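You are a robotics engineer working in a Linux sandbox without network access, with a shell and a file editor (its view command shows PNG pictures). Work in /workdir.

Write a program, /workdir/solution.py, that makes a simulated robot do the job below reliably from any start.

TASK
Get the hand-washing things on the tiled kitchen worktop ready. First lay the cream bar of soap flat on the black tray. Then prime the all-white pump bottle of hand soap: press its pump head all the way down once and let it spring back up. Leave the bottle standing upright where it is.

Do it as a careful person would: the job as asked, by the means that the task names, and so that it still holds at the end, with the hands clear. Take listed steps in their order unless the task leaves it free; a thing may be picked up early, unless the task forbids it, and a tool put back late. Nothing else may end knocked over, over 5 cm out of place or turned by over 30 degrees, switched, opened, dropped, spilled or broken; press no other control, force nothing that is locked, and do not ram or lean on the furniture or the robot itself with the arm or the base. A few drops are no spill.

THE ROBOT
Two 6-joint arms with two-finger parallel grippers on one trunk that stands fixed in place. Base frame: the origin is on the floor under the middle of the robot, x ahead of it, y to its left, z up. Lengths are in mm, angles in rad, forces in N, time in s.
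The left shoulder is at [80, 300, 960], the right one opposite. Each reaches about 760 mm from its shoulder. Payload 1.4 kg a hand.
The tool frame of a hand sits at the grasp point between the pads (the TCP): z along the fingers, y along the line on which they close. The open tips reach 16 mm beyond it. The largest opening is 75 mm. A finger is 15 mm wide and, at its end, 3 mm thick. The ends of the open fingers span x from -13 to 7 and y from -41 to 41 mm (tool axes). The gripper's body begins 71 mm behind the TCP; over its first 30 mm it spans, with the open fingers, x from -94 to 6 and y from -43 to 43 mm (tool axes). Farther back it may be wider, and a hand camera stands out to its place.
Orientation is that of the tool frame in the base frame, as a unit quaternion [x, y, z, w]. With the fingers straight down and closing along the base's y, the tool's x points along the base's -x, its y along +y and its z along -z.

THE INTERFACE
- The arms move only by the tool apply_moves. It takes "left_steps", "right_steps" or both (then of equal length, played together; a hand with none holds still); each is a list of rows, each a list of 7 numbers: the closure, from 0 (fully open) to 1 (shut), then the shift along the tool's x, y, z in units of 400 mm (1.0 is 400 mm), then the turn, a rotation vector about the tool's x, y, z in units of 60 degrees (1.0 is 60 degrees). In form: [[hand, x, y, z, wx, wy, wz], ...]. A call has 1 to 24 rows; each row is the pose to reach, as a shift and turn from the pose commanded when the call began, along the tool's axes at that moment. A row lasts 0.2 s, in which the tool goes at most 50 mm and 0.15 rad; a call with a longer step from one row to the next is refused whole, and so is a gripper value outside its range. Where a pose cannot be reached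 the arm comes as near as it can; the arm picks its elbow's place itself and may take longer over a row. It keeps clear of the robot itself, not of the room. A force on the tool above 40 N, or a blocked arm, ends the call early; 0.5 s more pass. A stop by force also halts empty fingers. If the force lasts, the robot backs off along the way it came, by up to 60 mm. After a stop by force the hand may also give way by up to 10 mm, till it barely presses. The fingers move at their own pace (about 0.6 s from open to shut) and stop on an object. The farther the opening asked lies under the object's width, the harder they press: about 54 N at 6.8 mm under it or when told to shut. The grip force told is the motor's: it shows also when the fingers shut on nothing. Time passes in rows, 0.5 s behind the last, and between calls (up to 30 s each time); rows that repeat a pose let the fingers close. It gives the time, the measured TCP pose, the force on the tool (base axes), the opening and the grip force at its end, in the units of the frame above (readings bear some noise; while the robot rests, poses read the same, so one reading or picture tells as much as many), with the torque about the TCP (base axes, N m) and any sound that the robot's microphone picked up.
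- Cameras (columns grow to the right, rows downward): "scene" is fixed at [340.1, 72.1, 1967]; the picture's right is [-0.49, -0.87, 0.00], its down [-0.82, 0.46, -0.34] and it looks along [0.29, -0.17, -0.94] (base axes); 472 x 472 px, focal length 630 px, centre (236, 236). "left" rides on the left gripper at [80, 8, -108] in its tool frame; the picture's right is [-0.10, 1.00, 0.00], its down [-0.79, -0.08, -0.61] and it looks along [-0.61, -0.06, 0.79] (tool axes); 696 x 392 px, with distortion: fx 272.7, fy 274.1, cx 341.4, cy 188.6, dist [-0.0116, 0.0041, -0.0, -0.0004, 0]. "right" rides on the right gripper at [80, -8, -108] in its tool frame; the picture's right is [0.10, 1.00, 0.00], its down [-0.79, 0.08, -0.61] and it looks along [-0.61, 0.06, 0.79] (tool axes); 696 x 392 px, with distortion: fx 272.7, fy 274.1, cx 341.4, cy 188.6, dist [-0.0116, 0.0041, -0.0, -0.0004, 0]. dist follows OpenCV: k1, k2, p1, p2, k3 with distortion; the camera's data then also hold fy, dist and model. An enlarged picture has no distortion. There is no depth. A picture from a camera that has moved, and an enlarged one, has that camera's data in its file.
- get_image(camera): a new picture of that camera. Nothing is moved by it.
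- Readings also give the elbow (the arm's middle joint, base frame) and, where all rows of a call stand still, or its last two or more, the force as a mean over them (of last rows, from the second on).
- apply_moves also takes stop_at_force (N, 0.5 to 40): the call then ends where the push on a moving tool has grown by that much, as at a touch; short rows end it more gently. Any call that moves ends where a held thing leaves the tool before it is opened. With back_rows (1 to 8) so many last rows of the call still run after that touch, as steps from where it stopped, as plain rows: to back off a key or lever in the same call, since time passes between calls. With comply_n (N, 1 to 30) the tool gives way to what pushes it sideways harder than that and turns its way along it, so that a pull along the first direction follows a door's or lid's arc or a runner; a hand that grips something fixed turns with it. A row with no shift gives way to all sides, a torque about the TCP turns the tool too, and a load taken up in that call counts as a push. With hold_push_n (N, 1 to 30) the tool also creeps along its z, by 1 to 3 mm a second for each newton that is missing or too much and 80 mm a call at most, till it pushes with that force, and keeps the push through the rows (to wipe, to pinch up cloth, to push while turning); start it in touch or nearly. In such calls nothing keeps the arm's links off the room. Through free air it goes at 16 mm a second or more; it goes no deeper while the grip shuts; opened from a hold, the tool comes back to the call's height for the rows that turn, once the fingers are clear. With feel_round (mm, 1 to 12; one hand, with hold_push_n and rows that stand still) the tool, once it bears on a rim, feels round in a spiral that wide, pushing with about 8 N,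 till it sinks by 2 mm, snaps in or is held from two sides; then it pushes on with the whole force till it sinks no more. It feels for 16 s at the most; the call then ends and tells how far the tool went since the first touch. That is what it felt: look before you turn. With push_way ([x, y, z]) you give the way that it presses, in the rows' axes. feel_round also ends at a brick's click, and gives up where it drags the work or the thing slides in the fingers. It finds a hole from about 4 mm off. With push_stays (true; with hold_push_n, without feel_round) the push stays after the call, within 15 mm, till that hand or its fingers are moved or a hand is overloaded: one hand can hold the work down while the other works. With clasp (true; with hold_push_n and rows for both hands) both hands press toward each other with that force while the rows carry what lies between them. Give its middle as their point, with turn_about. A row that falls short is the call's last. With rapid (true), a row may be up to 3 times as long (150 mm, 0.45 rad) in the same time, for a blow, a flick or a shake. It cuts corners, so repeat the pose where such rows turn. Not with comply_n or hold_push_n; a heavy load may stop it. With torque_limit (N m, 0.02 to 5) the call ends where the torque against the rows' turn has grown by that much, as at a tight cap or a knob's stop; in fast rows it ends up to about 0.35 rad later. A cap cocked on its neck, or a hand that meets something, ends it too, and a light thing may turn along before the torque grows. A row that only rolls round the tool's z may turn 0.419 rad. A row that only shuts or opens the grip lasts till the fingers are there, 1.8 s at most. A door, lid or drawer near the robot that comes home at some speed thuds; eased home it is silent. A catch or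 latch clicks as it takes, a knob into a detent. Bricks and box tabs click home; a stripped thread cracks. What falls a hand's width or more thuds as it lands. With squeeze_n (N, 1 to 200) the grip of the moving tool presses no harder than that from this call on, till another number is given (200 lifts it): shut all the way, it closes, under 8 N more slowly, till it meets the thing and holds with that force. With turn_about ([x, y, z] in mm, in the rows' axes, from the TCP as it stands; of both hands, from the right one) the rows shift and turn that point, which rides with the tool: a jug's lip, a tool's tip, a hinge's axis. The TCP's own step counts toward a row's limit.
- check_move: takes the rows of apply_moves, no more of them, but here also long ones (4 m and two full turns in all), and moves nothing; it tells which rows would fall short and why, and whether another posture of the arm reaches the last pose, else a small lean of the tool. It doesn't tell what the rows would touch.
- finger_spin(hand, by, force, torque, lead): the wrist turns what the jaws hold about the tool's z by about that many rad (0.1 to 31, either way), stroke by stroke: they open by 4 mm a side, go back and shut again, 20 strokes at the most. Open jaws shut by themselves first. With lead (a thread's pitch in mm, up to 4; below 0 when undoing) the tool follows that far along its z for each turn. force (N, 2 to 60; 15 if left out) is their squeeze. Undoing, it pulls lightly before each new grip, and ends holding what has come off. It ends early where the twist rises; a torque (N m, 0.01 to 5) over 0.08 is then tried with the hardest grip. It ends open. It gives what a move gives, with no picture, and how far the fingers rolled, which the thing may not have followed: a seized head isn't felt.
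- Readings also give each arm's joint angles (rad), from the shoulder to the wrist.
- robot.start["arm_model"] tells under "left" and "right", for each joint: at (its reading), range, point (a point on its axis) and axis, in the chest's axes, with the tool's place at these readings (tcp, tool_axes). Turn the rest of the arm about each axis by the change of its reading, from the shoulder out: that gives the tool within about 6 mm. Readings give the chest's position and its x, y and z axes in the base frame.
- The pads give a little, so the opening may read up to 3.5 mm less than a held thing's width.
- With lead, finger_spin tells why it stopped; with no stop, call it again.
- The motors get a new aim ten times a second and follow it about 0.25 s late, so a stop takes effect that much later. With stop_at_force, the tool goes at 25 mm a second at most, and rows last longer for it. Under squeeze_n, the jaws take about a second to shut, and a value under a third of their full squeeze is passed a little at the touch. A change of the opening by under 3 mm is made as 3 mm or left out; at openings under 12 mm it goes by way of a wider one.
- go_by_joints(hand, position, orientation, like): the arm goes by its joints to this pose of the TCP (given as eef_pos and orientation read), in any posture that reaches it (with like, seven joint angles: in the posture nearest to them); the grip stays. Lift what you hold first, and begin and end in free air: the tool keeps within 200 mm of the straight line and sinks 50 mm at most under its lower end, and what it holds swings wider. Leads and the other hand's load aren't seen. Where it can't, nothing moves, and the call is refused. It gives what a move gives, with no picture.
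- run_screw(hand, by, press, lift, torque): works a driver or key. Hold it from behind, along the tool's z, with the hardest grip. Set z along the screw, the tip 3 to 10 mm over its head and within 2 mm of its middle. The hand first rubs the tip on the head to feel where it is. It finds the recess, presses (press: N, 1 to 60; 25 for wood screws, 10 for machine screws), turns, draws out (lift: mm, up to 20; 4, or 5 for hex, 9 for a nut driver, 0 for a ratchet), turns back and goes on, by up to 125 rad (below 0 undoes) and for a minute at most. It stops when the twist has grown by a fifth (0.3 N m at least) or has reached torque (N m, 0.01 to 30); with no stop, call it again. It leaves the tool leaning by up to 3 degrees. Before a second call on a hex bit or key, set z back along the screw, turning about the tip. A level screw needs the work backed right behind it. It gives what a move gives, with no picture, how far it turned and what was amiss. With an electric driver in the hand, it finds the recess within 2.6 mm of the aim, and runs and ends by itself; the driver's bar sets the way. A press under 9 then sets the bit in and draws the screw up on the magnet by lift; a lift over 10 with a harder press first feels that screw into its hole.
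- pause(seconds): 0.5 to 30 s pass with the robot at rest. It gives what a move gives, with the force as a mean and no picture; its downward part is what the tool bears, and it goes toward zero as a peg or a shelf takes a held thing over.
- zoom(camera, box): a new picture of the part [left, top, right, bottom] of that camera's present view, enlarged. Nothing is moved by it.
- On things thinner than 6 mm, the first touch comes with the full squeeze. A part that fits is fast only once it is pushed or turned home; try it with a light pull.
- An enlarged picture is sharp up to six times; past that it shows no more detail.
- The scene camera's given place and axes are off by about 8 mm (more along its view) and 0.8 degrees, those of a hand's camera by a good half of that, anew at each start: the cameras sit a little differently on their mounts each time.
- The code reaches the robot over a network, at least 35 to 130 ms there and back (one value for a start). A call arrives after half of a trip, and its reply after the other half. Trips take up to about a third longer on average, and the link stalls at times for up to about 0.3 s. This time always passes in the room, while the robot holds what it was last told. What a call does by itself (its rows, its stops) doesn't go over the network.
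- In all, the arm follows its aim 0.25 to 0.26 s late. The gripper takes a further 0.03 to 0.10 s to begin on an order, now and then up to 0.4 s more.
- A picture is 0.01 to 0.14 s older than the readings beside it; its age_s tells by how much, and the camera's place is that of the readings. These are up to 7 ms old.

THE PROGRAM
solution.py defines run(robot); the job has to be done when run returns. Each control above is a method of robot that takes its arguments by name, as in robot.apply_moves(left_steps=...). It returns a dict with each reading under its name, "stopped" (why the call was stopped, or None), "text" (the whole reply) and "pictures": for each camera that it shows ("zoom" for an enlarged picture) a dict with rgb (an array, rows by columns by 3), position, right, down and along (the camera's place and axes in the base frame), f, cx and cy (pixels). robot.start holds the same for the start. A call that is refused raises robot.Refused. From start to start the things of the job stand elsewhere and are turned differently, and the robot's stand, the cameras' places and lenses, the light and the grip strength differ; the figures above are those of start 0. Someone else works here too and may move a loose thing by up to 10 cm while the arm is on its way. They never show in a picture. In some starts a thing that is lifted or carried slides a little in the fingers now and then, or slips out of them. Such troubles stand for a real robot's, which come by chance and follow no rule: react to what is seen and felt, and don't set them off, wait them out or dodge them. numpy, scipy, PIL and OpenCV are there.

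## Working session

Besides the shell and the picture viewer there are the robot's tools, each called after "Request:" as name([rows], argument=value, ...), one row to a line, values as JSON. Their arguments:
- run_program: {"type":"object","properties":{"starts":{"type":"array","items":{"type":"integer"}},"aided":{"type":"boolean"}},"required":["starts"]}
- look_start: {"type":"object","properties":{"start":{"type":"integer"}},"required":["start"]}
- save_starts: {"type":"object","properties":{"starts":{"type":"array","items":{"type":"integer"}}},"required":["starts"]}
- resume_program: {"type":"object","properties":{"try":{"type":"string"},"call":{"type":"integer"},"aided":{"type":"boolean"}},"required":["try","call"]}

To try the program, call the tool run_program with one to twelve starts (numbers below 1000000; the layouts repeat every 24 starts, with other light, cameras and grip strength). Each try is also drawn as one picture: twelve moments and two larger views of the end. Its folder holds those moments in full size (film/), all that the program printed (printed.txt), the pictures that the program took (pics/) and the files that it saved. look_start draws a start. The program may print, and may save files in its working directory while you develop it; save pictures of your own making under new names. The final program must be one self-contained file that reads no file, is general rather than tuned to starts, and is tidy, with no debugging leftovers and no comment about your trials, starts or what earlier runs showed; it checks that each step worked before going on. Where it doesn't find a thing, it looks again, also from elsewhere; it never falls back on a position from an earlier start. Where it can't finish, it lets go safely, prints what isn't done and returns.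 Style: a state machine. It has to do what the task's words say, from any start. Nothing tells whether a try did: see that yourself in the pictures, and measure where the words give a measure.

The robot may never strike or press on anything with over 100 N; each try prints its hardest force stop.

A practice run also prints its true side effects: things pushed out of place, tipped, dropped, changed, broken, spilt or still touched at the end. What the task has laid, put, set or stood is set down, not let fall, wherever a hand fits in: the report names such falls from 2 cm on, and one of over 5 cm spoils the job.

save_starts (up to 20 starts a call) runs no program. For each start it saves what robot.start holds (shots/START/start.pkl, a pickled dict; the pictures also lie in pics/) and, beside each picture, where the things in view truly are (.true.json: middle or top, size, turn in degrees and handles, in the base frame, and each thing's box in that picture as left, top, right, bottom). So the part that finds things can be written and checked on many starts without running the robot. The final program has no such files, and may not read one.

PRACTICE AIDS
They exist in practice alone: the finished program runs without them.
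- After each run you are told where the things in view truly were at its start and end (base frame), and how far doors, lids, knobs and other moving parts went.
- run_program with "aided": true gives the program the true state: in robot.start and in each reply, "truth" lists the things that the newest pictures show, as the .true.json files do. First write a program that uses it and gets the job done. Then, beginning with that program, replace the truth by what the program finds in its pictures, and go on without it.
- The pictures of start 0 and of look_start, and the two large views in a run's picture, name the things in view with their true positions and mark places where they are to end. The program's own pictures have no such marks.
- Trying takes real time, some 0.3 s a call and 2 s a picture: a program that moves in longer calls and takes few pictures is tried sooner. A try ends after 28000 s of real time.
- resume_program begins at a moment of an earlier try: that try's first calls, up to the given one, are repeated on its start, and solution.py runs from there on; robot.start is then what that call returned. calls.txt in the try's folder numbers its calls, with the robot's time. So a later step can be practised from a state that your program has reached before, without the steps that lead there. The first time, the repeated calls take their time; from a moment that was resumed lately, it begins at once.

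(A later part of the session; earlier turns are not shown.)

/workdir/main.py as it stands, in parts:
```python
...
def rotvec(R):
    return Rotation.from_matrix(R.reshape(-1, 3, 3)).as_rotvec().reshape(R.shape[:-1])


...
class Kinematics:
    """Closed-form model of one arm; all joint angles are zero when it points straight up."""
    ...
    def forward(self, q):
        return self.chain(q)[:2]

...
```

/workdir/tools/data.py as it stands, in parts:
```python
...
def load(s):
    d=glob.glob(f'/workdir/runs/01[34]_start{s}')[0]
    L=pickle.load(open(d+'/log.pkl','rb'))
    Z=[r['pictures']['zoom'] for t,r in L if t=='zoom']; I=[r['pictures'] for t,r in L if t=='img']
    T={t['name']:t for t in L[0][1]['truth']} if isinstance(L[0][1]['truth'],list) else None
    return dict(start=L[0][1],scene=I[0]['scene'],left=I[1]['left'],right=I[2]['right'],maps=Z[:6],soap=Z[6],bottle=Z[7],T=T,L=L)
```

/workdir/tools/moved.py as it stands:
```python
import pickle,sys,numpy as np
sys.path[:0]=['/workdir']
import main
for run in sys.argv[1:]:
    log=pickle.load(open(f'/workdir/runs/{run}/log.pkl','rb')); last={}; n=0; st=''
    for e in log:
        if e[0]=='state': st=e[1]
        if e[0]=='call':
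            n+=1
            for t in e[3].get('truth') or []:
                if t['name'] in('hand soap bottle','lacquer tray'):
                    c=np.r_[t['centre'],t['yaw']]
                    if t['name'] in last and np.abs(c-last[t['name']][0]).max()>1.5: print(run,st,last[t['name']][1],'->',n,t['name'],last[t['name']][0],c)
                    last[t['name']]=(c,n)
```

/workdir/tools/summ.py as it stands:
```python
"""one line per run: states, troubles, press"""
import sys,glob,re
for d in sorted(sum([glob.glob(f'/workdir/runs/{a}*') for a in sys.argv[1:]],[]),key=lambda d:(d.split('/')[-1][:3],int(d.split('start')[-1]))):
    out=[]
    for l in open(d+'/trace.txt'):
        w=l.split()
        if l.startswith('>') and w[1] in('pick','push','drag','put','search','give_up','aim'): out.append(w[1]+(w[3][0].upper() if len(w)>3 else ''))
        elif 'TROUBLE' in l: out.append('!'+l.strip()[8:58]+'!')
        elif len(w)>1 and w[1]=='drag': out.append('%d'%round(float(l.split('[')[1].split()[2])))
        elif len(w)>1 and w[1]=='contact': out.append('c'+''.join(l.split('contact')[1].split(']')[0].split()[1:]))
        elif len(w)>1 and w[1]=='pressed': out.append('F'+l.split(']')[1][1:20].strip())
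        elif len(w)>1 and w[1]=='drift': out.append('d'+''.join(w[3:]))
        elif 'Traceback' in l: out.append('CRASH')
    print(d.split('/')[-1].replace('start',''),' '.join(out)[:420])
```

Request:
run_program(starts=[2426,2438,2439,2440,2441,2444,2446,2447], aided=true)

```text
start 2426: the program ran to its end; ended at 240 s after 178 calls; force stops 0; side effects: none; picture: runs/065_start2426/film.png
truly, at the start (base frame, mm): bar of soap middle [627.0, 86.0, 892.0], turned -134.0 degrees; tea tray top [636.0, -260.0, 886.0], turned -77.0 degrees; hand soap pump middle [646.0, -301.0, 1051.0], slid to -0.0 (shut 0.0, open 13.0); left burner knob middle [507.0, -430.0, 780.0], turned to 0.0 degrees (shut 0.0, open 150.0); lacquer tray middle [636.0, -260.0, 890.0], turned -77.0 degrees; rear burner knob middle [507.0, -430.0, 700.0], turned to 0.0 degrees (shut 0.0, open 150.0); hand soap bottle middle [647.0, -309.0, 957.0], turned -167.0 degrees; chopstick drawer middle [702.0, -61.0, 767.0], slid to 0.0 (shut 0.0, open 400.0); right sink cupboard door middle [523.0, 448.0, 505.0], turned to 0.0 degrees (shut 0.0, open 100.0); fish grill drawer middle [602.0, -655.0, 704.0], slid to 0.0 (shut 0.0, open 320.0)
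truly, at the end (base frame, mm): bar of soap middle [631.0, -160.0, 898.0], turned -166.0 degrees; tea tray top [636.0, -260.0, 886.0], turned -77.0 degrees; hand soap pump middle [646.0, -301.0, 1051.0], slid to -0.0 (shut 0.0, open 13.0); left burner knob middle [507.0, -430.0, 780.0], turned to 0.0 degrees (shut 0.0, open 150.0); hand soap bottle middle [648.0, -309.0, 957.0], turned -167.0 degrees; lacquer tray middle [636.0, -260.0, 890.0], turned -77.0 degrees; rear burner knob middle [507.0, -430.0, 700.0], turned to 0.0 degrees (shut 0.0, open 150.0)
truly, parts that move: hand soap pump slides from 0 (shut) to 13 (open) mm: -0 at the start, -0 to 1.8 on the way, -0 at the end; left burner knob turns from 0 (shut) to 150 (open) degrees: 0 at the start, 0 to 0 on the way, 0 at the end; rear burner knob turns from 0 (shut) to 150 (open) degrees: 0 at the start, 0 to 0 on the way, 0 at the end; chopstick drawer slides from 0 (shut) to 400 (open) mm: 0 at the start, 0 to 0 on the way, 0 at the end; right sink cupboard door turns from 0 (shut) to 100 (open) degrees: 0 at the start, 0 to 0 on the way, 0 at the end; fish grill drawer slides from 0 (shut) to 320 (open) mm: 0 at the start, 0 to 0 on the way, 0 at the end
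drag: the right arm stopped in row 4 (right hand): the arm was blocked (hand on something outside); the commanded pose is now the measured one
drag: the right arm stopped in row 4 (right hand): the arm was blocked (hand on something outside); the commanded pose is now the measured one

start 2438: the program ran to its end; ended at 176 s after 143 calls; force stops 0; side effects: none; picture: runs/065_start2438/film.png
truly, at the start (base frame, mm): bar of soap middle [765.0, 109.0, 892.0], turned -111.0 degrees; tea tray top [699.0, -100.0, 885.0], turned -10.0 degrees; hand soap pump middle [740.0, -107.0, 1050.0], slid to -0.0 (shut 0.0, open 13.0); left burner knob middle [507.0, -430.0, 780.0], turned to -0.0 degrees (shut 0.0, open 150.0); rear burner knob middle [507.0, -430.0, 700.0], turned to -0.0 degrees (shut 0.0, open 150.0); lacquer tray middle [699.0, -100.0, 889.0], turned -10.0 degrees; chopstick drawer middle [702.0, -61.0, 767.0], slid to 0.0 (shut 0.0, open 400.0); hand soap bottle middle [748.0, -108.0, 957.0], turned -100.0 degrees; right sink cupboard door middle [523.0, 448.0, 505.0], turned to 0.0 degrees (shut 0.0, open 100.0); fish grill drawer middle [602.0, -655.0, 704.0], slid to 0.0 (shut 0.0, open 320.0)
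truly, at the end (base frame, mm): bar of soap middle [643.0, -39.0, 897.0], turned 171.0 degrees; tea tray top [699.0, -100.0, 885.0], turned -10.0 degrees; hand soap pump middle [740.0, -107.0, 1050.0], slid to -0.0 (shut 0.0, open 13.0); left burner knob middle [507.0, -430.0, 780.0], turned to -0.0 degrees (shut 0.0, open 150.0); rear burner knob middle [507.0, -430.0, 700.0], turned to -0.0 degrees (shut 0.0, open 150.0); lacquer tray middle [699.0, -100.0, 889.0], turned -10.0 degrees; hand soap bottle middle [748.0, -108.0, 957.0], turned -100.0 degrees
truly, parts that move: hand soap pump slides from 0 (shut) to 13 (open) mm: -0 at the start, -0 to 1.8 on the way, -0 at the end; left burner knob turns from 0 (shut) to 150 (open) degrees: -0 at the start, -0 to -0 on the way, -0 at the end; rear burner knob turns from 0 (shut) to 150 (open) degrees: -0 at the start, -0 to -0 on the way, -0 at the end; chopstick drawer slides from 0 (shut) to 400 (open) mm: 0 at the start, 0 to 0 on the way, 0 at the end; right sink cupboard door turns from 0 (shut) to 100 (open) degrees: 0 at the start, 0 to 0 on the way, 0 at the end; fish grill drawer slides from 0 (shut) to 320 (open) mm: 0 at the start, 0 to 0 on the way, 0 at the end

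start 2439: the program ran to its end; ended at 217 s after 180 calls; force stops 0; side effects: none; picture: runs/065_start2439/film.png
truly, at the start (base frame, mm): bar of soap middle [587.0, 75.0, 892.0], turned 114.0 degrees; tea tray top [742.0, -166.0, 885.0], turned 110.0 degrees; hand soap pump middle [728.0, -127.0, 1050.0], slid to -0.0 (shut 0.0, open 13.0); left burner knob middle [507.0, -480.0, 780.0], turned to -0.0 degrees (shut 0.0, open 150.0); rear burner knob middle [507.0, -480.0, 700.0], turned to -0.0 degrees (shut 0.0, open 150.0); lacquer tray middle [742.0, -166.0, 889.0], turned 110.0 degrees; chopstick drawer middle [702.0, -111.0, 767.0], slid to 0.0 (shut 0.0, open 400.0); hand soap bottle middle [725.0, -119.0, 957.0], turned 20.0 degrees; right sink cupboard door middle [523.0, 398.0, 505.0], turned to 0.0 degrees (shut 0.0, open 100.0)
truly, at the end (base frame, mm): bar of soap middle [746.0, -222.0, 897.0], turned -162.0 degrees; tea tray top [742.0, -166.0, 885.0], turned 110.0 degrees; hand soap pump middle [728.0, -127.0, 1050.0], slid to -0.0 (shut 0.0, open 13.0); left burner knob middle [507.0, -480.0, 780.0], turned to -0.0 degrees (shut 0.0, open 150.0); rear burner knob middle [507.0, -480.0, 700.0], turned to -0.0 degrees (shut 0.0, open 150.0); hand soap bottle middle [725.0, -119.0, 957.0], turned 20.0 degrees; lacquer tray middle [742.0, -166.0, 889.0], turned 110.0 degrees
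truly, parts that move: hand soap pump slides from 0 (shut) to 13 (open) mm: -0 at the start, -0 to 1.2 on the way, -0 at the end; left burner knob turns from 0 (shut) to 150 (open) degrees: -0 at the start, -0 to -0 on the way, -0 at the end; rear burner knob turns from 0 (shut) to 150 (open) degrees: -0 at the start, -0 to -0 on the way, -0 at the end; chopstick drawer slides from 0 (shut) to 400 (open) mm: 0 at the start, 0 to 0 on the way, 0 at the end; right sink cupboard door turns from 0 (shut) to 100 (open) degrees: 0 at the start, 0 to 0 on the way, 0 at the end
carry: the left arm stopped in row 7 (left hand): the held thing left the tool; the commanded pose is now the measured one
carry: the left arm stopped in row 7 (left hand): the held thing left the tool; the commanded pose is now the measured one

start 2440: the program ran to its end; ended at 245 s after 207 calls; force stops 0; side effects: none; picture: runs/065_start2440/film.png
truly, at the start (base frame, mm): bar of soap middle [623.0, 64.0, 892.0], turned 139.0 degrees; tea tray top [739.0, -241.0, 885.0], turned 87.0 degrees; hand soap pump middle [741.0, -199.0, 1050.0], slid to -0.0 (shut 0.0, open 13.0); left burner knob middle [507.0, -430.0, 780.0], turned to 0.0 degrees (shut 0.0, open 150.0); rear burner knob middle [507.0, -430.0, 700.0], turned to 0.0 degrees (shut 0.0, open 150.0); lacquer tray middle [739.0, -241.0, 889.0], turned 87.0 degrees; hand soap bottle middle [742.0, -191.0, 957.0], turned -3.0 degrees; chopstick drawer middle [702.0, -61.0, 767.0], slid to 0.0 (shut 0.0, open 400.0); right sink cupboard door middle [523.0, 448.0, 505.0], turned to 0.0 degrees (shut 0.0, open 100.0); fish grill drawer middle [602.0, -655.0, 704.0], slid to 0.0 (shut 0.0, open 320.0)
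truly, at the end (base frame, mm): bar of soap middle [693.0, -325.0, 897.0], turned 178.0 degrees; tea tray top [739.0, -241.0, 885.0], turned 87.0 degrees; hand soap pump middle [741.0, -199.0, 1050.0], slid to -0.0 (shut 0.0, open 13.0); left burner knob middle [507.0, -430.0, 780.0], turned to 0.0 degrees (shut 0.0, open 150.0); rear burner knob middle [507.0, -430.0, 700.0], turned to 0.0 degrees (shut 0.0, open 150.0); lacquer tray middle [739.0, -241.0, 889.0], turned 87.0 degrees; hand soap bottle middle [742.0, -191.0, 957.0], turned -3.0 degrees
truly, parts that move: hand soap pump slides from 0 (shut) to 13 (open) mm: -0 at the start, -0 to 1 on the way, -0 at the end; left burner knob turns from 0 (shut) to 150 (open) degrees: 0 at the start, 0 to 0 on the way, 0 at the end; rear burner knob turns from 0 (shut) to 150 (open) degrees: 0 at the start, 0 to 0 on the way, 0 at the end; chopstick drawer slides from 0 (shut) to 400 (open) mm: 0 at the start, 0 to 0 on the way, 0 at the end; right sink cupboard door turns from 0 (shut) to 100 (open) degrees: 0 at the start, 0 to 0 on the way, 0 at the end; fish grill drawer slides from 0 (shut) to 320 (open) mm: 0 at the start, 0 to 0 on the way, 0 at the end
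carry: the right arm stopped in row 7 (right hand): the held thing left the tool; the commanded pose is now the measured one
carry: the right arm stopped in row 5 (right hand): the held thing left the tool; the commanded pose is now the measured one
carry: the right arm stopped in row 8 (right hand): the held thing left the tool; the commanded pose is now the measured one

start 2441: the program ran to its end; ended at 339 s after 325 calls; force stops 0; side effects: none; picture: runs/065_start2441/film.png
truly, at the start (base frame, mm): bar of soap middle [576.0, 88.0, 892.0], turned 91.0 degrees; tea tray top [783.0, -122.0, 885.0], turned -117.0 degrees; hand soap pump middle [764.0, -159.0, 1050.0], slid to -0.0 (shut 0.0, open 13.0); left burner knob middle [507.0, -480.0, 780.0], turned to -0.0 degrees (shut 0.0, open 150.0); rear burner knob middle [507.0, -480.0, 700.0], turned to 0.0 degrees (shut 0.0, open 150.0); chopstick drawer middle [702.0, -111.0, 767.0], slid to 0.0 (shut 0.0, open 400.0); hand soap bottle middle [760.0, -166.0, 957.0], turned 153.0 degrees; right sink cupboard door middle [523.0, 398.0, 505.0], turned to 0.0 degrees (shut 0.0, open 100.0); lacquer tray middle [783.0, -122.0, 889.0], turned -117.0 degrees
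truly, at the end (base frame, mm): bar of soap middle [705.0, -199.0, 897.0], turned 148.0 degrees; tea tray top [783.0, -122.0, 885.0], turned -117.0 degrees; hand soap pump middle [764.0, -159.0, 1050.0], slid to -0.0 (shut 0.0, open 13.0); left burner knob middle [507.0, -480.0, 780.0], turned to -0.0 degrees (shut 0.0, open 150.0); rear burner knob middle [507.0, -480.0, 700.0], turned to 0.0 degrees (shut 0.0, open 150.0); hand soap bottle middle [760.0, -166.0, 957.0], turned 153.0 degrees
truly, parts that move: hand soap pump slides from 0 (shut) to 13 (open) mm: -0 at the start, -0 to 2.2 on the way, -0 at the end; left burner knob turns from 0 (shut) to 150 (open) degrees: -0 at the start, -0 to -0 on the way, -0 at the end; rear burner knob turns from 0 (shut) to 150 (open) degrees: 0 at the start, 0 to 0 on the way, 0 at the end; chopstick drawer slides from 0 (shut) to 400 (open) mm: 0 at the start, 0 to 0 on the way, 0 at the end; right sink cupboard door turns from 0 (shut) to 100 (open) degrees: 0 at the start, 0 to 0 on the way, 0 at the end
carry: the tray or the bottle has been moved
recover: the left arm stopped in row 15 (left hand): the held thing left the tool; the commanded pose is now the measured one
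pick: the tray or the bottle has been moved
pick: the tray or the bottle has been moved
carry: the tray or the bottle has been moved
carry: the tray or the bottle has been moved
pick: the tray or the bottle has been moved
carry: the right arm stopped in row 10 (right hand): the held thing left the tool; the commanded pose is now the measured one
carry: the tray or the bottle has been moved
carry: the tray or the bottle has been moved

start 2444: the program ran to its end; ended at 168 s after 132 calls; force stops 0; side effects: none; picture: runs/065_start2444/film.png
truly, at the start (base frame, mm): bar of soap middle [691.0, 161.0, 892.0], turned 72.0 degrees; tea tray top [709.0, -28.0, 885.0], turned 12.0 degrees; hand soap pump middle [750.0, -19.0, 1050.0], slid to -0.0 (shut 0.0, open 13.0); left burner knob middle [507.0, -430.0, 780.0], turned to -0.0 degrees (shut 0.0, open 150.0); rear burner knob middle [507.0, -430.0, 700.0], turned to -0.0 degrees (shut 0.0, open 150.0); chopstick drawer middle [702.0, -61.0, 767.0], slid to 0.0 (shut 0.0, open 400.0); lacquer tray middle [709.0, -28.0, 889.0], turned 12.0 degrees; right sink cupboard door middle [523.0, 448.0, 505.0], turned to 0.0 degrees (shut 0.0, open 100.0); fish grill drawer middle [602.0, -655.0, 704.0], slid to 0.0 (shut 0.0, open 320.0)
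truly, at the end (base frame, mm): bar of soap middle [624.0, -1.0, 897.0], turned 9.0 degrees; tea tray top [709.0, -28.0, 885.0], turned 12.0 degrees; hand soap pump middle [750.0, -19.0, 1050.0], slid to -0.0 (shut 0.0, open 13.0); left burner knob middle [507.0, -430.0, 780.0], turned to -0.0 degrees (shut 0.0, open 150.0); rear burner knob middle [507.0, -430.0, 700.0], turned to -0.0 degrees (shut 0.0, open 150.0)
truly, parts that move: hand soap pump slides from 0 (shut) to 13 (open) mm: -0 at the start, -0 to 2.1 on the way, -0 at the end; left burner knob turns from 0 (shut) to 150 (open) degrees: -0 at the start, -0 to -0 on the way, -0 at the end; rear burner knob turns from 0 (shut) to 150 (open) degrees: -0 at the start, -0 to -0 on the way, -0 at the end; chopstick drawer slides from 0 (shut) to 400 (open) mm: 0 at the start, 0 to 0 on the way, 0 at the end; right sink cupboard door turns from 0 (shut) to 100 (open) degrees: 0 at the start, 0 to 0 on the way, 0 at the end; fish grill drawer slides from 0 (shut) to 320 (open) mm: 0 at the start, 0 to 0 on the way, 0 at the end

start 2446: the program ran to its end; ended at 230 s after 190 calls; force stops 0; side effects: none; picture: runs/065_start2446/film.png
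truly, at the start (base frame, mm): bar of soap middle [688.0, 101.0, 892.0], turned -12.0 degrees; tea tray top [794.0, -136.0, 885.0], turned -77.0 degrees; hand soap pump middle [804.0, -177.0, 1050.0], slid to -0.0 (shut 0.0, open 13.0); left burner knob middle [507.0, -480.0, 780.0], turned to 0.0 degrees (shut 0.0, open 150.0); rear burner knob middle [507.0, -480.0, 700.0], turned to 0.0 degrees (shut 0.0, open 150.0); chopstick drawer middle [702.0, -111.0, 767.0], slid to 0.0 (shut 0.0, open 400.0); right sink cupboard door middle [523.0, 398.0, 505.0], turned to 0.0 degrees (shut 0.0, open 100.0); hand soap bottle middle [806.0, -185.0, 957.0], turned -166.0 degrees; lacquer tray middle [794.0, -136.0, 889.0], turned -77.0 degrees
truly, at the end (base frame, mm): bar of soap middle [748.0, -106.0, 897.0], turned 13.0 degrees; tea tray top [794.0, -136.0, 885.0], turned -76.0 degrees; hand soap pump middle [804.0, -177.0, 1050.0], slid to -0.0 (shut 0.0, open 13.0); left burner knob middle [507.0, -480.0, 780.0], turned to 0.0 degrees (shut 0.0, open 150.0); rear burner knob middle [507.0, -480.0, 700.0], turned to 0.0 degrees (shut 0.0, open 150.0)
truly, parts that move: hand soap pump slides from 0 (shut) to 13 (open) mm: -0 at the start, -0 to 1.4 on the way, -0 at the end; left burner knob turns from 0 (shut) to 150 (open) degrees: 0 at the start, 0 to 0 on the way, 0 at the end; rear burner knob turns from 0 (shut) to 150 (open) degrees: 0 at the start, 0 to 0 on the way, 0 at the end; chopstick drawer slides from 0 (shut) to 400 (open) mm: 0 at the start, 0 to 0 on the way, 0 at the end; right sink cupboard door turns from 0 (shut) to 100 (open) degrees: 0 at the start, 0 to 0 on the way, 0 at the end
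pick: the soap has been moved
carry: the left arm stopped in row 9 (left hand): the held thing left the tool; the commanded pose is now the measured one
carry: the right arm stopped in row 7 (right hand): the held thing left the tool; the commanded pose is now the measured one

start 2447: the program ran to its end; ended at 163 s after 134 calls; force stops 0; side effects: none; picture: runs/065_start2447/film.png
truly, at the start (base frame, mm): bar of soap middle [635.0, 108.0, 892.0], turned -119.0 degrees; tea tray top [670.0, -145.0, 886.0], turned 8.0 degrees; hand soap pump middle [712.0, -139.0, 1051.0], slid to -0.0 (shut 0.0, open 13.0); left burner knob middle [507.0, -430.0, 780.0], turned to 0.0 degrees (shut 0.0, open 150.0); rear burner knob middle [507.0, -430.0, 700.0], turned to -0.0 degrees (shut 0.0, open 150.0); lacquer tray middle [670.0, -145.0, 890.0], turned 8.0 degrees; hand soap bottle middle [720.0, -138.0, 957.0], turned -82.0 degrees; chopstick drawer middle [702.0, -61.0, 767.0], slid to 0.0 (shut 0.0, open 400.0); right sink cupboard door middle [523.0, 448.0, 505.0], turned to 0.0 degrees (shut 0.0, open 100.0); fish grill drawer middle [602.0, -655.0, 704.0], slid to 0.0 (shut 0.0, open 320.0)
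truly, at the end (base frame, mm): bar of soap middle [614.0, -100.0, 898.0], turned -168.0 degrees; tea tray top [670.0, -145.0, 886.0], turned 8.0 degrees; hand soap pump middle [712.0, -139.0, 1051.0], slid to -0.0 (shut 0.0, open 13.0); left burner knob middle [507.0, -430.0, 780.0], turned to 0.0 degrees (shut 0.0, open 150.0); rear burner knob middle [507.0, -430.0, 700.0], turned to -0.0 degrees (shut 0.0, open 150.0); lacquer tray middle [670.0, -145.0, 890.0], turned 8.0 degrees; hand soap bottle middle [720.0, -138.0, 957.0], turned -82.0 degrees
truly, parts that move: hand soap pump slides from 0 (shut) to 13 (open) mm: -0 at the start, -0 to 2 on the way, -0 at the end; left burner knob turns from 0 (shut) to 150 (open) degrees: 0 at the start, 0 to 0 on the way, 0 at the end; rear burner knob turns from 0 (shut) to 150 (open) degrees: -0 at the start, -0 to -0 on the way, -0 at the end; chopstick drawer slides from 0 (shut) to 400 (open) mm: 0 at the start, 0 to 0 on the way, 0 at the end; right sink cupboard door turns from 0 (shut) to 100 (open) degrees: 0 at the start, 0 to 0 on the way, 0 at the end; fish grill drawer slides from 0 (shut) to 320 (open) mm: 0 at the start, 0 to 0 on the way, 0 at the end
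```

```bash
cd /workdir && python3 tools/summ.py 065; grep -h "pressed" runs/065_*/trace.txt | cut -c1-150; python3 tools/moved.py runs/065_* | cut -c1-200 | tail -20
```

```text
065_2426 dragR !the right arm stopped in row 4 (right hand): the a! dragR !the right arm stopped in row 4 (right hand): the a! dragR -1 -1 -2 -1 -1 pickR putR aim c-0.9,-11.0 F25.0 None 24.62 d0.2,-0.7]
065_2438 dragL -1 0 -1 0 -1 0 0 -1 pickR putR aim c0.8,-15.0 F25.0 None 20.26 d0.1,0.6]
065_2439 pickL !the left arm stopped in row 7 (left hand): the hel! pickL !the left arm stopped in row 7 (left hand): the hel! pickL putL pickR putR aim c-0.2,-8.4 F25.0 None 20.38 d-0.1,-0.1]
065_2440 pickL putL pickR !the right arm stopped in row 7 (right hand): the h! pickR !the right arm stopped in row 5 (right hand): the h! pickR !the right arm stopped in row 8 (right hand): the h! pickR putR aim c-1.1,-10.4 F25.0 None 20.88 d0.1,-0.3]
065_2441 pickL !the tray or the bottle has been moved! !the left arm stopped in row 15 (left hand): the he! pickL !the tray or the bottle has been moved! pickL !the tray or the bottle has been moved! pickL !the tray or the bottle has been moved! !the tray or the bottle has been moved! putL pickR !the tray or the bottle has been moved! pickR !the right arm stopped in row 10 (right hand): the ! pickR !the tray or the bottle has
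065_2444 dragL 1 1 0 1 0 1 0 pickR putR aim c-0.4,4.7 F25.0 None 16.89 d0.3,-0.0]
065_2446 pickL !the soap has been moved! pickL !the left arm stopped in row 9 (left hand): the hel! pickL putL pickR !the right arm stopped in row 7 (right hand): the h! pickR putR aim c1.5,0.7 F25.0 None 17.04 d-0.7,-0.1]
065_2447 dragR -1 0 0 -1 0 pickR putR aim c0.0,-14.9 F25.0 None 21.37 d0.0,-0.7]
    165 pressed [ 0.3  0.2  0.1  0.1  0.4 -0.7] 25.0 None 24.62
    130 pressed [-2.7  0.3  1.6  0.1 -0.1 -0.2] 25.0 None 20.26
    167 pressed [-0.2 -1.7  0.7 -0.3  0.2 -0. ] 25.0 None 20.38
    194 pressed [ 0.  -0.2 -1.6  0.1  0.1 -0. ] 25.0 None 20.88
    312 pressed [ 0.9  1.2 -1.6 -0.1  0.4  0.1] 25.0 None 18.28
    119 pressed [-1.6 -0.1  0.3  0.1  0.1  0.2] 25.0 None 16.89
    177 pressed [-0.3  0.1 -1.   0.   0.2 -0. ] 25.0 None 17.04
    121 pressed [-0.3  0.8  0.1 -0.1  0.5  0.4] 25.0 None 21.37Traceback (most recent call last):
  File "/workdir/tools/moved.py", line 5, in <module>
    log=pickle.load(open(f'/workdir/runs/{run}/log.pkl','rb')); last={}; n=0; st=''
                    ~~~~^^^^^^^^^^^^^^^^^^^^^^^^^^^^^^^^^^^^^
FileNotFoundError: [Errno 2] No such file or directory: '/workdir/runs/runs/065_start2426/log.pkl'
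```

```bash
cd /workdir && grep -n "watch\|bottle\|TROUBLE\|^>\|^    [0-9]*       " runs/065_start2441/trace.txt | cut -c1-200 | sed -n 1,75p
```

```text
1:> prepare 0  
2:> survey 5  
3:    12 bottle [ 761.5 -170.5   65.5] 0.98 0.64
4:    13 bottle [ 890.6 -190.   154.6] 0.34 0.66
5:    14 bottle [850.8  38.6  60.5] 0.35 0.64
7:   soap [579.2  86.3  90.2] tray [ 785.8 -127.4   62.1] bottle [ 761.5 -170.5   65.5] | true [576.  88. 892.  91.   0.] [ 783. -122.  889. -117.    0.] [ 760. -166.  957.  153.    0.] 24s
8:> calibrate 21  
13:> survey 33  
14:    37 bottle [ 761.5 -170.5   65.3] 0.98 0.64
15:    38 bottle [ 890.6 -190.1  154.5] 0.34 0.66
16:    39 bottle [850.8  38.6  60.8] 0.35 0.64
18:   soap [579.2  86.2  90.3] tray [ 785.9 -127.3   62.2] bottle [ 761.5 -170.5   65.3] | true [576.  88. 892.  91.   0.] [ 783. -122.  889. -117.    0.] [ 760. -166.  957.  153.    0.] 9s
19:> choose 41  
20:> pick 41 left Hold(tilt=0.8028514559173916, along=-8, cost=2, height=5.0) [[579.2  94.2 885.  -83.7  46.    0. ]]
23:    45 watch [-4.   2.2  0. ] 0.6 1.0
24:    49 bottle [ 761.5 -170.5  155.5] 0.98 0.64
25:    50 bottle [ 890.6 -190.1   64.6] 0.34 0.66
26:    51 bottle [850.8  38.3  59.8] 0.35 0.64
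31:> carry 56 left 
33:    58 watch [-4.1  2.1 -0. ] 0.6 1.0
34:    62 bottle [ 761.5 -170.6  155.5] 0.98 0.64
35:    63 bottle [ 890.6 -190.   154.4] 0.34 0.66
36:    64 bottle [850.9  38.5  60.8] 0.35 0.64
37:  TROUBLE the tray or the bottle has been moved
38:> recover 64 left 
41:  TROUBLE the left arm stopped in row 15 (left hand): the held thing left the tool; the commanded pose is now the measured one
42:> recover 66 left 
43:> survey 71  
44:    75 bottle [ 761.5 -170.5   65.5] 0.98 0.64
45:    76 bottle [ 890.6 -190.   154.5] 0.34 0.66
46:    77 bottle [850.8  38.6 150.6] 0.35 0.64
48:   soap [556.9  96.7 100.5] tray [ 785.9 -127.4   62.1] bottle [ 761.5 -170.5   65.5] | true [553.  98. 892. 101.   0.] [ 783. -122.  889. -117.    0.] [ 760. -166.  957.  153.    0.] 17s
49:> choose 84  
50:> pick 84 left Hold(tilt=0.6283185307179586, along=-3, cost=0, height=5.0) [[556.4  99.6 885.  -79.5  36.    0. ]]
53:    87 watch [-4.   2.3  0. ] 0.6 1.0
54:    91 bottle [ 761.6 -170.6  155.6] 0.98 0.64
55:    92 bottle [ 890.5 -190.1  154.6] 0.34 0.66
56:    93 bottle [850.8  38.7 150.5] 0.35 0.64
57:  TROUBLE the tray or the bottle has been moved
58:> recover 93 left 
59:> survey 98  
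60:    102 bottle [ 761.6 -170.5   65.5] 0.98 0.64
61:    103 bottle [ 890.6 -190.1   64.6] 0.34 0.66
62:    104 bottle [850.8  38.5  60.9] 0.35 0.64
64:   soap [556.9  96.7 100.4] tray [ 785.9 -127.4   62.1] bottle [ 761.6 -170.5   65.5] | true [553.  98. 892. 101.   0.] [ 783. -122.  889. -117.    0.] [ 760. -166.  957.  153.    0.] 17s
65:> choose 111  
66:> pick 111 left Hold(tilt=0.6283185307179586, along=-3, cost=0, height=5.0) [[556.3  99.7 885.  -79.6  36.    0. ]]
69:    114 watch [-4.1  2.2  0.1] 0.6 1.0
70:    118 bottle [ 761.6 -170.5   65.6] 0.98 0.64
71:    119 bottle [850.7  38.3  59.9] 0.35 0.64
72:    120 bottle [ 890.6 -190.1   64.6] 0.34 0.66
73:  TROUBLE the tray or the bottle has been moved
74:> recover 120 left 
75:> survey 125  
76:    129 bottle [ 761.5 -170.5   65.3] 0.98 0.64
77:    130 bottle [ 890.5 -190.2  154.7] 0.34 0.66
78:    131 bottle [850.9  38.5  60.8] 0.35 0.64
80:   soap [556.9  96.7 100.4] tray [ 781.8 -125.1   62.1] bottle [ 761.5 -170.5   65.3] | true [553.  98. 892. 101.   0.] [ 783. -122.  889. -117.    0.] [ 760. -166.  957.  153.    0.] 10s
81:> choose 133  
82:> pick 133 left Hold(tilt=0.6283185307179586, along=-3, cost=0, height=5.0) [[556.3  99.7 885.  -79.6  36.    0. ]]
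85:    136 watch [0. 0. 0.] 0.6 1.0
86:    136       [ 0.1 -0.3 90.4] 0.98 0.64
91:> carry 142 left 
93:    144 watch [ 4.1 -2.2 -0. ] 0.53 1.0
94:    148 bottle [ 761.4 -170.7  155.3] 0.98 0.64
95:    149 bottle [ 890.5 -190.2  154.5] 0.34 0.66
96:    150 bottle [850.9  38.6  61.1] 0.35 0.64
97:  TROUBLE the tray or the bottle has been moved
98:> recover 150 left 
100:> carry 152 left 
102:    154 watch [-4.   2.2  0.1] 0.6 1.0
103:    158 bottle [ 761.6 -170.6   65.8] 0.98 0.64
104:    159 bottle [ 890.6 -190.1   64.5] 0.34 0.66
105:    160 bottle [850.9  38.5  60.8] 0.35 0.64
106:  TROUBLE the tray or the bottle has been moved
```

```bash
cd /workdir && grep -n -v "watch\|^    [0-9]*       " runs/065_start2426/trace.txt | cut -c1-230 | sed -n 14,75p
```

```text
20:    43 bottle [ 653.4 -305.   102.6] 1.0 0.64
21:    44 bottle [ 554.9 -473.1   -0.5] 0.52 0.67
22:    45 bottle [555.1 -84.    3.4] 0.52 0.65
23:    47 found [632.7  87.7  46.1] 0.76 1.0
24:   soap [632.7  87.7  46.1] tray [ 642.3 -255.4  103.1] bottle [ 653.4 -305.   102.6] | true [ 627.   86.  892. -134.    0.] [ 636. -260.  890.  -77.    0.] [ 647. -309.  957. -167.    0.] 12s
25:> choose 47  
26:> drag 47 right  [[665.7 120.3 900.5  44.1  62.  -84. ]
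27: [612.1  75.3 900.5  44.1  62.  -84. ]]
28:   grip 48 right 1 0.0
29:   settle 50 [-0.8  1.3  0.9] -> [-0.8  1.3  0.9  0.1 -0.   0.1] 0
32:   look 52 right True pose [663.2 116.6 924.1  44.5  61.8 -84.6] moved [-1.7 -4.9 -2.3  0.3 -0.2 -0.7] 1.8s
33:    53 soap [0.6 0.5 2.1] 0.78 0.36
34:   settle 54 [-1.4  1.1  0.5] -> [-1.4  1.1  0.5  0.3 -0.1 -0.2] 0
35:   STOP 56 stopped in row 4 (right hand): the arm was blocked (hand on something outside); the commanded pose is now the 
36:  TROUBLE the right arm stopped in row 4 (right hand): the arm was blocked (hand on something outside); the commanded pose is now the measured one
37:> recover 56 right 
38:> survey 62  
39:    66 bottle [ 653.4 -304.9  102.3] 1.0 0.64
40:    67 bottle [ 554.9 -473.    -0.4] 0.52 0.67
41:    68 bottle [555.1 -84.   93.3] 0.52 0.65
42:    70 found [632.6  87.7  46.4] 0.76 1.0
43:   soap [632.6  87.7  46.4] tray [ 642.3 -255.4  103.1] bottle [ 653.4 -304.9  102.3] | true [ 627.   86.  892. -134.    0.] [ 636. -260.  890.  -77.    0.] [ 647. -309.  957. -167.    0.] 9s
44:> choose 70  
45:> drag 70 right  [[661.3 124.  900.5  49.1  62.  -84. ]
46: [609.9  62.7 900.5  49.1  62.  -84. ]]
47:   grip 71 right 1 0.0
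48:   settle 73 [-1.1  0.7  1.2] -> [-1.1  0.7  1.2 -0.1 -0.  -0.2] 0
51:   look 75 right True pose [660.  124.9 927.2  49.1  62.1 -84.3] moved [-0.3  0.2  0.6  0.2  0.2 -0. ] 1.8s
52:    76 soap [0.2 0.3 0.9] 0.81 0.38
53:   settle 77 [-0.6 -0.4 -1.6] -> [-0.6 -0.4 -1.6 -0.  -0.3 -0.1] 0
54:   STOP 79 stopped in row 4 (right hand): the arm was blocked (hand on something outside); the commanded pose is now the 
55:  TROUBLE the right arm stopped in row 4 (right hand): the arm was blocked (hand on something outside); the commanded pose is now the measured one
56:> recover 79 right 
57:> survey 85  
58:    89 bottle [ 653.5 -305.    12.3] 1.0 0.64
59:    90 bottle [ 554.9 -473.    -0.4] 0.52 0.67
60:    91 bottle [555.1 -84.   93.3] 0.52 0.65
61:    93 found [632.8  87.9  46.2] 0.77 1.0
62:   soap [632.8  87.9  46.2] tray [ 642.3 -255.4  103.1] bottle [ 653.5 -305.    12.3] | true [ 627.   86.  892. -134.    0.] [ 636. -260.  890.  -77.    0.] [ 647. -309.  957. -167.    0.] 10s
63:> choose 93  
64:> drag 93 right  [[658.5 127.  900.5  49.1  62.  -84. ]
65: [607.1  65.7 900.5  49.1  62.  -84. ]]
66:   grip 94 right 1 0.0
67:   settle 96 [-1.2  1.4  1.5] -> [-1.2  1.4  1.5 -0.   0.2  0.1] 0
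70:   look 98 right True pose [657.4 128.3 927.   49.1  62.2 -83.9] moved [ 0.  -0.1  0.   0.1  0.  -0. ] 2.0s
71:    99 soap [-0.8 -0.1 -0.1] 0.78 0.42
72:   settle 100 [ 0.2 -0.3  1.8] -> [ 0.2 -0.3  1.8 -0.1  0.4 -0.2] 0
73:    102 drag [-1.9 -1.8 -1.   0.1 -1.   0.2]
74:    103 drag [ 0.8  2.9 -0.9 -0.2  0.4 -0.3]
75:    104 drag [ 0.3  4.  -1.5  0.1  0.3 -0.1]
76:    105 drag [ 0.7  3.4 -1.3 -0.1  0.1 -0.1]
77:    106 drag [ 0.6  4.2 -1.4 -0.1  0.  -0.1]
78:> survey 110  
79:    114 bottle [ 653.4 -305.    12.4] 1.0 0.64
80:    115 bottle [ 554.9 -473.1   -0.4] 0.52 0.67
81:    116 bottle [555.1 -84.   93.2] 0.52 0.65
82:    118 found [586.3  33.2  48. ] 0.76 1.0
83:   soap [586.3  33.2  48. ] tray [ 642.2 -255.4  103. ] bottle [ 653.4 -305.    12.4] | true [ 581.   32.  892. -132.    0.] [ 636. -260.  890.  -77.    0.] [ 647. -309.  957. -167.    0.] 10s
84:> choose 118  
85:> pick 118 right Hold(tilt=0.7330382858376184, along=-4, cost=0.5, height=5.0) [[583.6  30.2 885.   48.   42.    0. ]]
86:   grip 119 right 0 75.0
87:   settle 120 [-0.1 -1.1 -1. ] -> [-0.1 -1.1 -1.  -0.3 -0.4  0. ] 0
```

```bash
cd /workdir/tools && cat > blk2.py <<'EOF'
import sys,glob,pickle
sys.path.insert(0,'/workdir')
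from main import *
np.set_printoptions(precision=3,suppress=True,linewidth=200)
for d in sorted(sum([glob.glob(f'/workdir/runs/{n}*') for n in sys.argv[1:]],[])):
    L=pickle.load(open(d+'/log.pkl','rb')); start=L[0][1]; st=None; seen=0
    for i,e in enumerate(L):
        if e[0]=='state': st=e[1]; seen=0
        if e[0]!='send' or st!='drag': continue
        _,h,q0,a0,aims,q1,r=e; K=Kinematics(start,h)
        p1,R1=K.forward(q1 if not r else q0); p,R=K.forward(aims[-1]); 
        if np.linalg.norm(p-p1)<25 and not r: continue
        seen+=1
        if seen>1: continue
        rep=L[i-1][3]
        pp,RR=K.forward(np.vstack([a0,aims]))
        print(d[14:].ljust(14),(r or ' '*11+'ok     ')[11:18],len(aims),'dp %.0f'%np.linalg.norm(p-p1),'dr %.2f'%np.linalg.norm(rotvec(R1.T@R)),'err',aims[-1]-(q1 if not r else q0),'q',np.degrees(q0).round(0),'F',rep.get(h+'_mean force'),'steps',np.linalg.norm(np.diff(pp,axis=0),axis=1).round(0)[:3])
EOF
python3 blk2.py 065 060 059; grep -n "def fit_tray" -B32 -A32 ../parts/p2_vision.py
```

```text
059_start2409  ok      16 dp 67 dr 0.16 err [-0.002  0.055  0.008  0.094 -0.006  0.019] q [ 24.  74.  41.  -9.   2. -84.] F None steps [3. 6. 6.]
059_start2409  ok      15 dp 69 dr 0.17 err [ 0.001  0.049  0.022  0.093 -0.003  0.019] q [ 25.  74.  37.  -2.  -3. -86.] F None steps [3. 6. 6.]
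059_start2409  ok      13 dp 66 dr 0.17 err [-0.002  0.045  0.027  0.088 -0.005 -0.018] q [25. 68. 44.  6. 23. 94.] F None steps [3. 6. 6.]
059_start2412  ok      11 dp 40 dr 0.10 err [-0.     0.041  0.018  0.047  0.027 -0.018] q [-24.  50.  82. -13. -42.  67.] F None steps [3. 5. 5.]
059_start2413  ok      13 dp 58 dr 0.16 err [-0.002  0.042  0.027  0.081 -0.009 -0.014] q [-20.  46.  78.   1.  25.  99.] F None steps [3. 6. 6.]
059_start2414  ok      14 dp 69 dr 0.19 err [0.    0.038 0.029 0.113 0.003 0.02 ] q [-16.  72.  37.   6. -21. -94.] F None steps [3. 6. 6.]
059_start2433  ok      14 dp 69 dr 0.18 err [-0.001  0.044  0.031  0.089 -0.004 -0.022] q [23. 75. 34.  2. 29. 94.] F None steps [3. 6. 6.]
059_start2433  ok      17 dp 67 dr 0.17 err [-0.     0.053  0.011  0.095 -0.003 -0.017] q [23. 74. 36.  2. 29. 94.] F None steps [3. 6. 6.]
059_start2433  ok      14 dp 67 dr 0.17 err [-0.001  0.041  0.031  0.092  0.    -0.018] q [20. 73. 35.  6. 16. 90.] F None steps [3. 6. 6.]
059_start2433  ok      14 dp 67 dr 0.17 err [-0.     0.045  0.027  0.09   0.004 -0.017] q [19. 74. 34.  6. 11. 88.] F None steps [3. 6. 6.]
059_start2433  ok      14 dp 67 dr 0.17 err [-0.     0.049  0.017  0.096  0.003 -0.019] q [19. 73. 35.  5. 10. 88.] F None steps [3. 6. 6.]
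059_start2433  ok      14 dp 68 dr 0.18 err [-0.     0.051  0.008  0.111 -0.001 -0.019] q [20. 73. 35.  6. 17. 90.] F None steps [3. 6. 6.]
059_start2433  ok      14 dp 67 dr 0.17 err [ 0.     0.045  0.024  0.096 -0.007 -0.019] q [23. 75. 35.  1. 29. 94.] F None steps [3. 6. 6.]
059_start2457  ok      18 dp 67 dr 0.17 err [-0.001  0.04   0.04   0.077 -0.008 -0.014] q [24. 76. 32.  4. 32. 95.] F None steps [3. 6. 6.]
059_start2457  ok      15 dp 70 dr 0.17 err [-0.003  0.04   0.042  0.082 -0.001  0.016] q [ 23.  75.  36.  -1.  -7. -87.] F None steps [3. 6. 6.]
060_start2409  ok      17 dp 68 dr 0.17 err [-0.     0.048  0.028  0.081 -0.008 -0.018] q [23. 73. 39.  0. 29. 94.] F None steps [3. 6. 6.]
060_start2409  ok      15 dp 67 dr 0.17 err [-0.001  0.044  0.025  0.096 -0.006 -0.018] q [21. 73. 36.  6. 22. 93.] F None steps [3. 6. 6.]
060_start2420  ok      12 dp 59 dr 0.15 err [-0.001  0.047  0.023  0.083  0.009 -0.015] q [-17.  52.  67.   5.  -1.  85.] F None steps [3. 6. 6.]
060_start2423  ok      14 dp 68 dr 0.17 err [-0.     0.041  0.031  0.1   -0.002  0.013] q [ 37.  68.  42.   6. -14. -91.] F None steps [3. 6. 6.]
060_start2481  ok      15 dp 66 dr 0.17 err [-0.001  0.054  0.003  0.106 -0.007 -0.02 ] q [23. 75. 35.  3. 30. 95.] F None steps [3. 6. 6.]
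060_start2481  ok      17 dp 66 dr 0.17 err [ 0.001  0.047  0.016  0.102 -0.007 -0.016] q [24. 75. 34.  3. 31. 94.] F None steps [3. 6. 6.]
065_start2426  ok      14 dp 63 dr 0.16 err [ 0.     0.047  0.024  0.081 -0.008  0.016] q [ 37.  67.  42.  12.  -6. -85.] F None steps [3. 6. 6.]
065_start2426  ok      13 dp 64 dr 0.16 err [-0.     0.047  0.025  0.083 -0.002  0.015] q [ 36.  67.  44.  12. -10. -87.] F None steps [3. 6. 6.]
065_start2426  ok      13 dp 64 dr 0.16 err [ 0.     0.052  0.012  0.096 -0.002  0.019] q [ 36.  66.  44.  11. -10. -87.] F None steps [3. 6. 6.]
065_start2438  ok      15 dp 70 dr 0.19 err [-0.     0.039  0.027  0.118 -0.002  0.022] q [-16.  72.  36.   6. -19. -92.] F None steps [3. 6. 6.]
065_start2444  ok      12 dp 56 dr 0.14 err [-0.002  0.042  0.024  0.077 -0.02   0.023] q [ -5.  55.  63.   4.  11. -76.] F None steps [3. 6. 6.]
065_start2447  ok      15 dp 67 dr 0.18 err [-0.001  0.044  0.019  0.111 -0.     0.018] q [ 36.  67.  43.   6. -18. -92.] F None steps [3. 6. 6.]
198-                             options=dict(initial_simplex=simplex, xatol=0.06, fatol=1))
199-            state[free] += found.x * spread[free] * share
200-            fits.append((found.fun, state))
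201-        least, state = min(fits, key=lambda fit: fit[0])
202-        states = [state]
203-    return state[:3], state[3], -least
204-
205-
206-def contrast(inner, outer):
207-    """How clearly two sets of tones differ, from 0 to 1."""
208-    return np.tanh(np.linalg.norm((inner - outer) * [5, 10, 10], axis=-1))
209-
210-
211-def paleness(view):
212-    """Judges from 0 to 1 whether tones are paler than the tray and its shadows in this view."""
213-    dim = np.percentile(view.tones[::4, ::4, 0], [3, 97]) @ [0.65, 0.35]
214-    return lambda tones: np.clip((tones[..., 0] - dim) / 0.3, 0, 1)
215-
216-
217-def tray_places(view):
218-    """Likely places of the tray: a dark rectangle with a bright surround."""
219-    points = ground(4.0, TRAY_RIM)
220-    tones, seen = view.plan(points)
221-    dark = np.where(seen, tones[..., 0] < np.percentile(tones[seen, 0], 85) - 0.85, 0.5).astype(np.float32)
222-    yaws = np.arange(0, 180, 4) * DEG
223-    scores = []
224-    for yaw in yaws:
225-        core, inner, outer = (stencil(TRAY_HALF, TRAY_CORNER, yaw, 4.0, grow) for grow in (-25, 0, 20))
226-        scores.append(mean_under(dark, core) + mean_under(dark, inner - core) - 2 * mean_under(dark, outer - inner))
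227-    return peaks(scores, points, yaws, 2, 80)
228-
229-
230:def fit_tray(view, guess, rise=0):
231-    """The tray's place near the guess, the height it seems to stand at, and a merit."""
232-    def merit(deep, inner, outer):
233-        return np.tanh((outer - inner)[:, 0])
234-
235-    return fit_outline(view, TRAY_SHAPE, np.r_[guess, TOP], merit, (5, 5, 0.04, rise))
236-
237-
238-def tile_tones(view):
239-    """The usual brightness and blueness of the tiles."""
240-    tones = view.tones[::4, ::4, :2].reshape(-1, 2)
241-    return np.median(tones[tones[:, 0] > np.percentile(tones[:, 0], 92) - 0.3], 0)
242-
243-
244-def soap_places(view):
245-    """Likely places of the soap: a bright, even patch, as yellow as most tiles and with a darker edge."""
246-    bright, usual = tile_tones(view)
247-    points = ground(2.0, TOP + SOAP_HEIGHT - 5)
248-    rows, columns = np.nonzero(view.shows(view.project(points)))
249-    points = points[rows.min():rows.max() + 1, columns.min():columns.max() + 1]
250-    tones, seen = view.plan(points)
251-    tones = blur(tones, 0.8)
252-    yaws = np.arange(0, 180, 15) * DEG
253-    scores = []
254-    for yaw in yaws:
255-        core, whole = (stencil(SOAP_HALF, SOAP_CORNER, yaw, 2.0, grow) for grow in (-4, 2))
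256-        mean = mean_under(tones, core)
257-        spread = np.sqrt(np.maximum(mean_under(tones ** 2, core) - mean ** 2, 0))
258-        shade = np.minimum(mean[..., 0] - mean_under(tones[..., 0], whole - core), 0.17)
259-        odd = np.maximum(np.abs(mean[..., 1] - usual + 0.02) - 0.08, 0) + np.maximum(bright - 0.1 - mean[..., 0], 0) / 2
260-        scores.append(0.2 * (shade - odd - mean_under(1 - seen.astype(np.float32), core)) - spread @ [0.1, 1, 0.5])
261-    return peaks(scores, points, yaws, 2, 50)
262-
```

```bash
cd /workdir/tools && cat > blk3.py <<'EOF'
import sys,glob,pickle
sys.path.insert(0,'/workdir')
from main import *
np.set_printoptions(precision=3,suppress=True,linewidth=220)
for d in sorted(sum([glob.glob(f'/workdir/runs/{n}*') for n in sys.argv[1:]],[])):
    L=pickle.load(open(d+'/log.pkl','rb')); start=L[0][1]; st=None; seen=0
    for i,e in enumerate(L):
        if e[0]=='state': st=e[1]; seen=0
        if e[0]!='send' or st!='drag': continue
        _,h,q0,a0,aims,q1,r=e; K=Kinematics(start,h)
        p1,R1=K.forward(q1 if not r else q0); p,R=K.forward(aims[-1]); 
        if np.linalg.norm(p-p1)<25 and not r: continue
        seen+=1
        if seen not in (2,3): continue
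        rep=L[i-1][3]
        pp,RR=K.forward(np.vstack([a0,aims]))
        print(d[18:].ljust(9),seen,(r or ' '*11+'ok     ')[11:18],len(aims),'dp %.0f'%np.linalg.norm(p-p1),'dr %.2f'%np.linalg.norm(rotvec(R1.T@R)),'err',aims[-1]-(q1 if not r else q0),'daim %.1f'%np.linalg.norm(pp[-1]-pp[0]),'moved',(K.forward(q1)[0]-K.forward(q0)[0]).round(1))
EOF
python3 blk3.py 065 060_start2423; sed -n 150,203p ../parts/p2_vision.py; grep -n "TRAY_SHAPE" ../parts/p2_vision.py
```

```text
start2423 2 ok      4 dp 73 dr 0.20 err [-0.001  0.043  0.024  0.126  0.006  0.018] daim 6.3 moved [ 0.8 -0.8 -0. ]
start2423 3 ok      10 dp 73 dr 0.21 err [-0.006  0.032  0.039  0.128 -0.002  0.022] daim 24.8 moved [-14.6 -15.3   0.7]
start2426 2 row 4 ( 4 dp 70 dr 0.18 err [-0.001  0.048  0.027  0.099 -0.003  0.019] daim 6.7 moved [3.4 2.5 4.9]
start2426 2 row 4 ( 4 dp 71 dr 0.18 err [-0.003  0.049  0.028  0.101  0.005  0.018] daim 7.3 moved [3.5 2.5 6.1]
start2426 2 ok      4 dp 69 dr 0.18 err [-0.003  0.047  0.03   0.093  0.003  0.022] daim 7.3 moved [-0.2 -0.6 -1.2]
start2426 3 ok      9 dp 69 dr 0.20 err [-0.007  0.029  0.04   0.125 -0.001  0.021] daim 20.4 moved [ -9.6 -10.6  -0.1]
start2438 2 ok      4 dp 74 dr 0.20 err [-0.001  0.044  0.022  0.128  0.003  0.022] daim 5.8 moved [-1.4 -1.2 -1.2]
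start2438 3 ok      11 dp 73 dr 0.21 err [-0.008  0.031  0.041  0.128 -0.     0.019] daim 23.7 moved [-19.6   3.1   0. ]
start2444 2 ok      4 dp 61 dr 0.16 err [-0.004  0.043  0.027  0.093 -0.009  0.024] daim 8.1 moved [-0.9 -1.9 -0.3]
start2444 3 ok      7 dp 62 dr 0.18 err [-0.01   0.03   0.035  0.117 -0.012  0.025] daim 23.7 moved [-18.1  -0.7   0.3]
start2447 2 ok      4 dp 72 dr 0.20 err [-0.002  0.045  0.022  0.124  0.001  0.021] daim 6.1 moved [ 1.  -1.7 -0.5]
start2447 3 ok      9 dp 72 dr 0.21 err [-0.007  0.029  0.042  0.129 -0.     0.023] daim 23.2 moved [-13.7 -12.8  -0.1]
        hulls.append((corners, sides, lengths, sides[:, ::-1] * [1, -1] / lengths[:, None]))
    points, normals = [], []
    for hull, count in zip(hulls, shares(shape)):
        corners, sides, lengths, outward = hull
        ends = np.cumsum(lengths)
        along = (np.arange(count) + 0.5) / count * ends[-1]
        k = np.searchsorted(ends, along)
        uv = corners[k] + sides[k] * (1 - (ends[k] - along) / lengths[k])[:, None]
        seen = view.shows(uv)
        for other in hulls:
            if other is not hull:
                seen &= ((uv[:, None] - other[0]) * other[3]).sum(-1).max(1) > 0
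        points.append(uv[seen])
        normals.append(outward[k][seen])
    return np.concatenate(points), np.concatenate(normals)


def share_in_sight(view, shape, place, base):
    """How much of a thing's outline the view would show."""
    return len(silhouette(view, shape, place, base)[0]) / shares(shape).sum()


def fit_outline(view, shape, guess, merit, spread, offsets=([0], [0], [0], [0]), gaps=(3.5, 1.2)):
    """The place and base height at which the outline has most merit, and that merit.

    The search begins at the guess (x, y, yaw, base height) with all combinations of the offsets.
    merit(deep, inner, outer) judges the tones across the outline, at a coarse and then at a fine gap.
    """
    spread = np.array(spread, float)
    free = np.flatnonzero(spread)
    scale = view.scale(guess[[0, 1, 3]])
    states = list(guess + np.transpose(combinations(*offsets)))
    for gap, keep, share in zip(gaps, (3, 1), (1.0, 0.3)):
        gap = max(gap * scale, 1.3)
        tones = blur(view.tones, gap / 1.5)

        def loss(step, start):
            state = start.copy()
            state[free] += step * spread[free] * share
            uv, normals = silhouette(view, shape, state[:3], state[3])
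            if len(uv) < 20:
                return 0.0
            return -np.mean(merit(*sample(tones, uv + np.multiply.outer([-gap - 3.5 * scale, -gap, gap], normals))))

        simplex = np.vstack([np.zeros(len(free)), np.eye(len(free))])
        fits = []
        for state in sorted(states, key=lambda s: loss(simplex[0], s))[:keep]:
            found = minimize(loss, simplex[0], (state,), 'Nelder-Mead',
                             options=dict(initial_simplex=simplex, xatol=0.06, fatol=1))
            state[free] += found.x * spread[free] * share
            fits.append((found.fun, state))
        least, state = min(fits, key=lambda fit: fit[0])
        states = [state]
    return state[:3], state[3], -least
129:TRAY_SHAPE = [outline(TRAY_HALF - 0.8, TRAY_CORNER, TRAY_RIM - TOP - 2)]
235:    return fit_outline(view, TRAY_SHAPE, np.r_[guess, TOP], merit, (5, 5, 0.04, rise))
```

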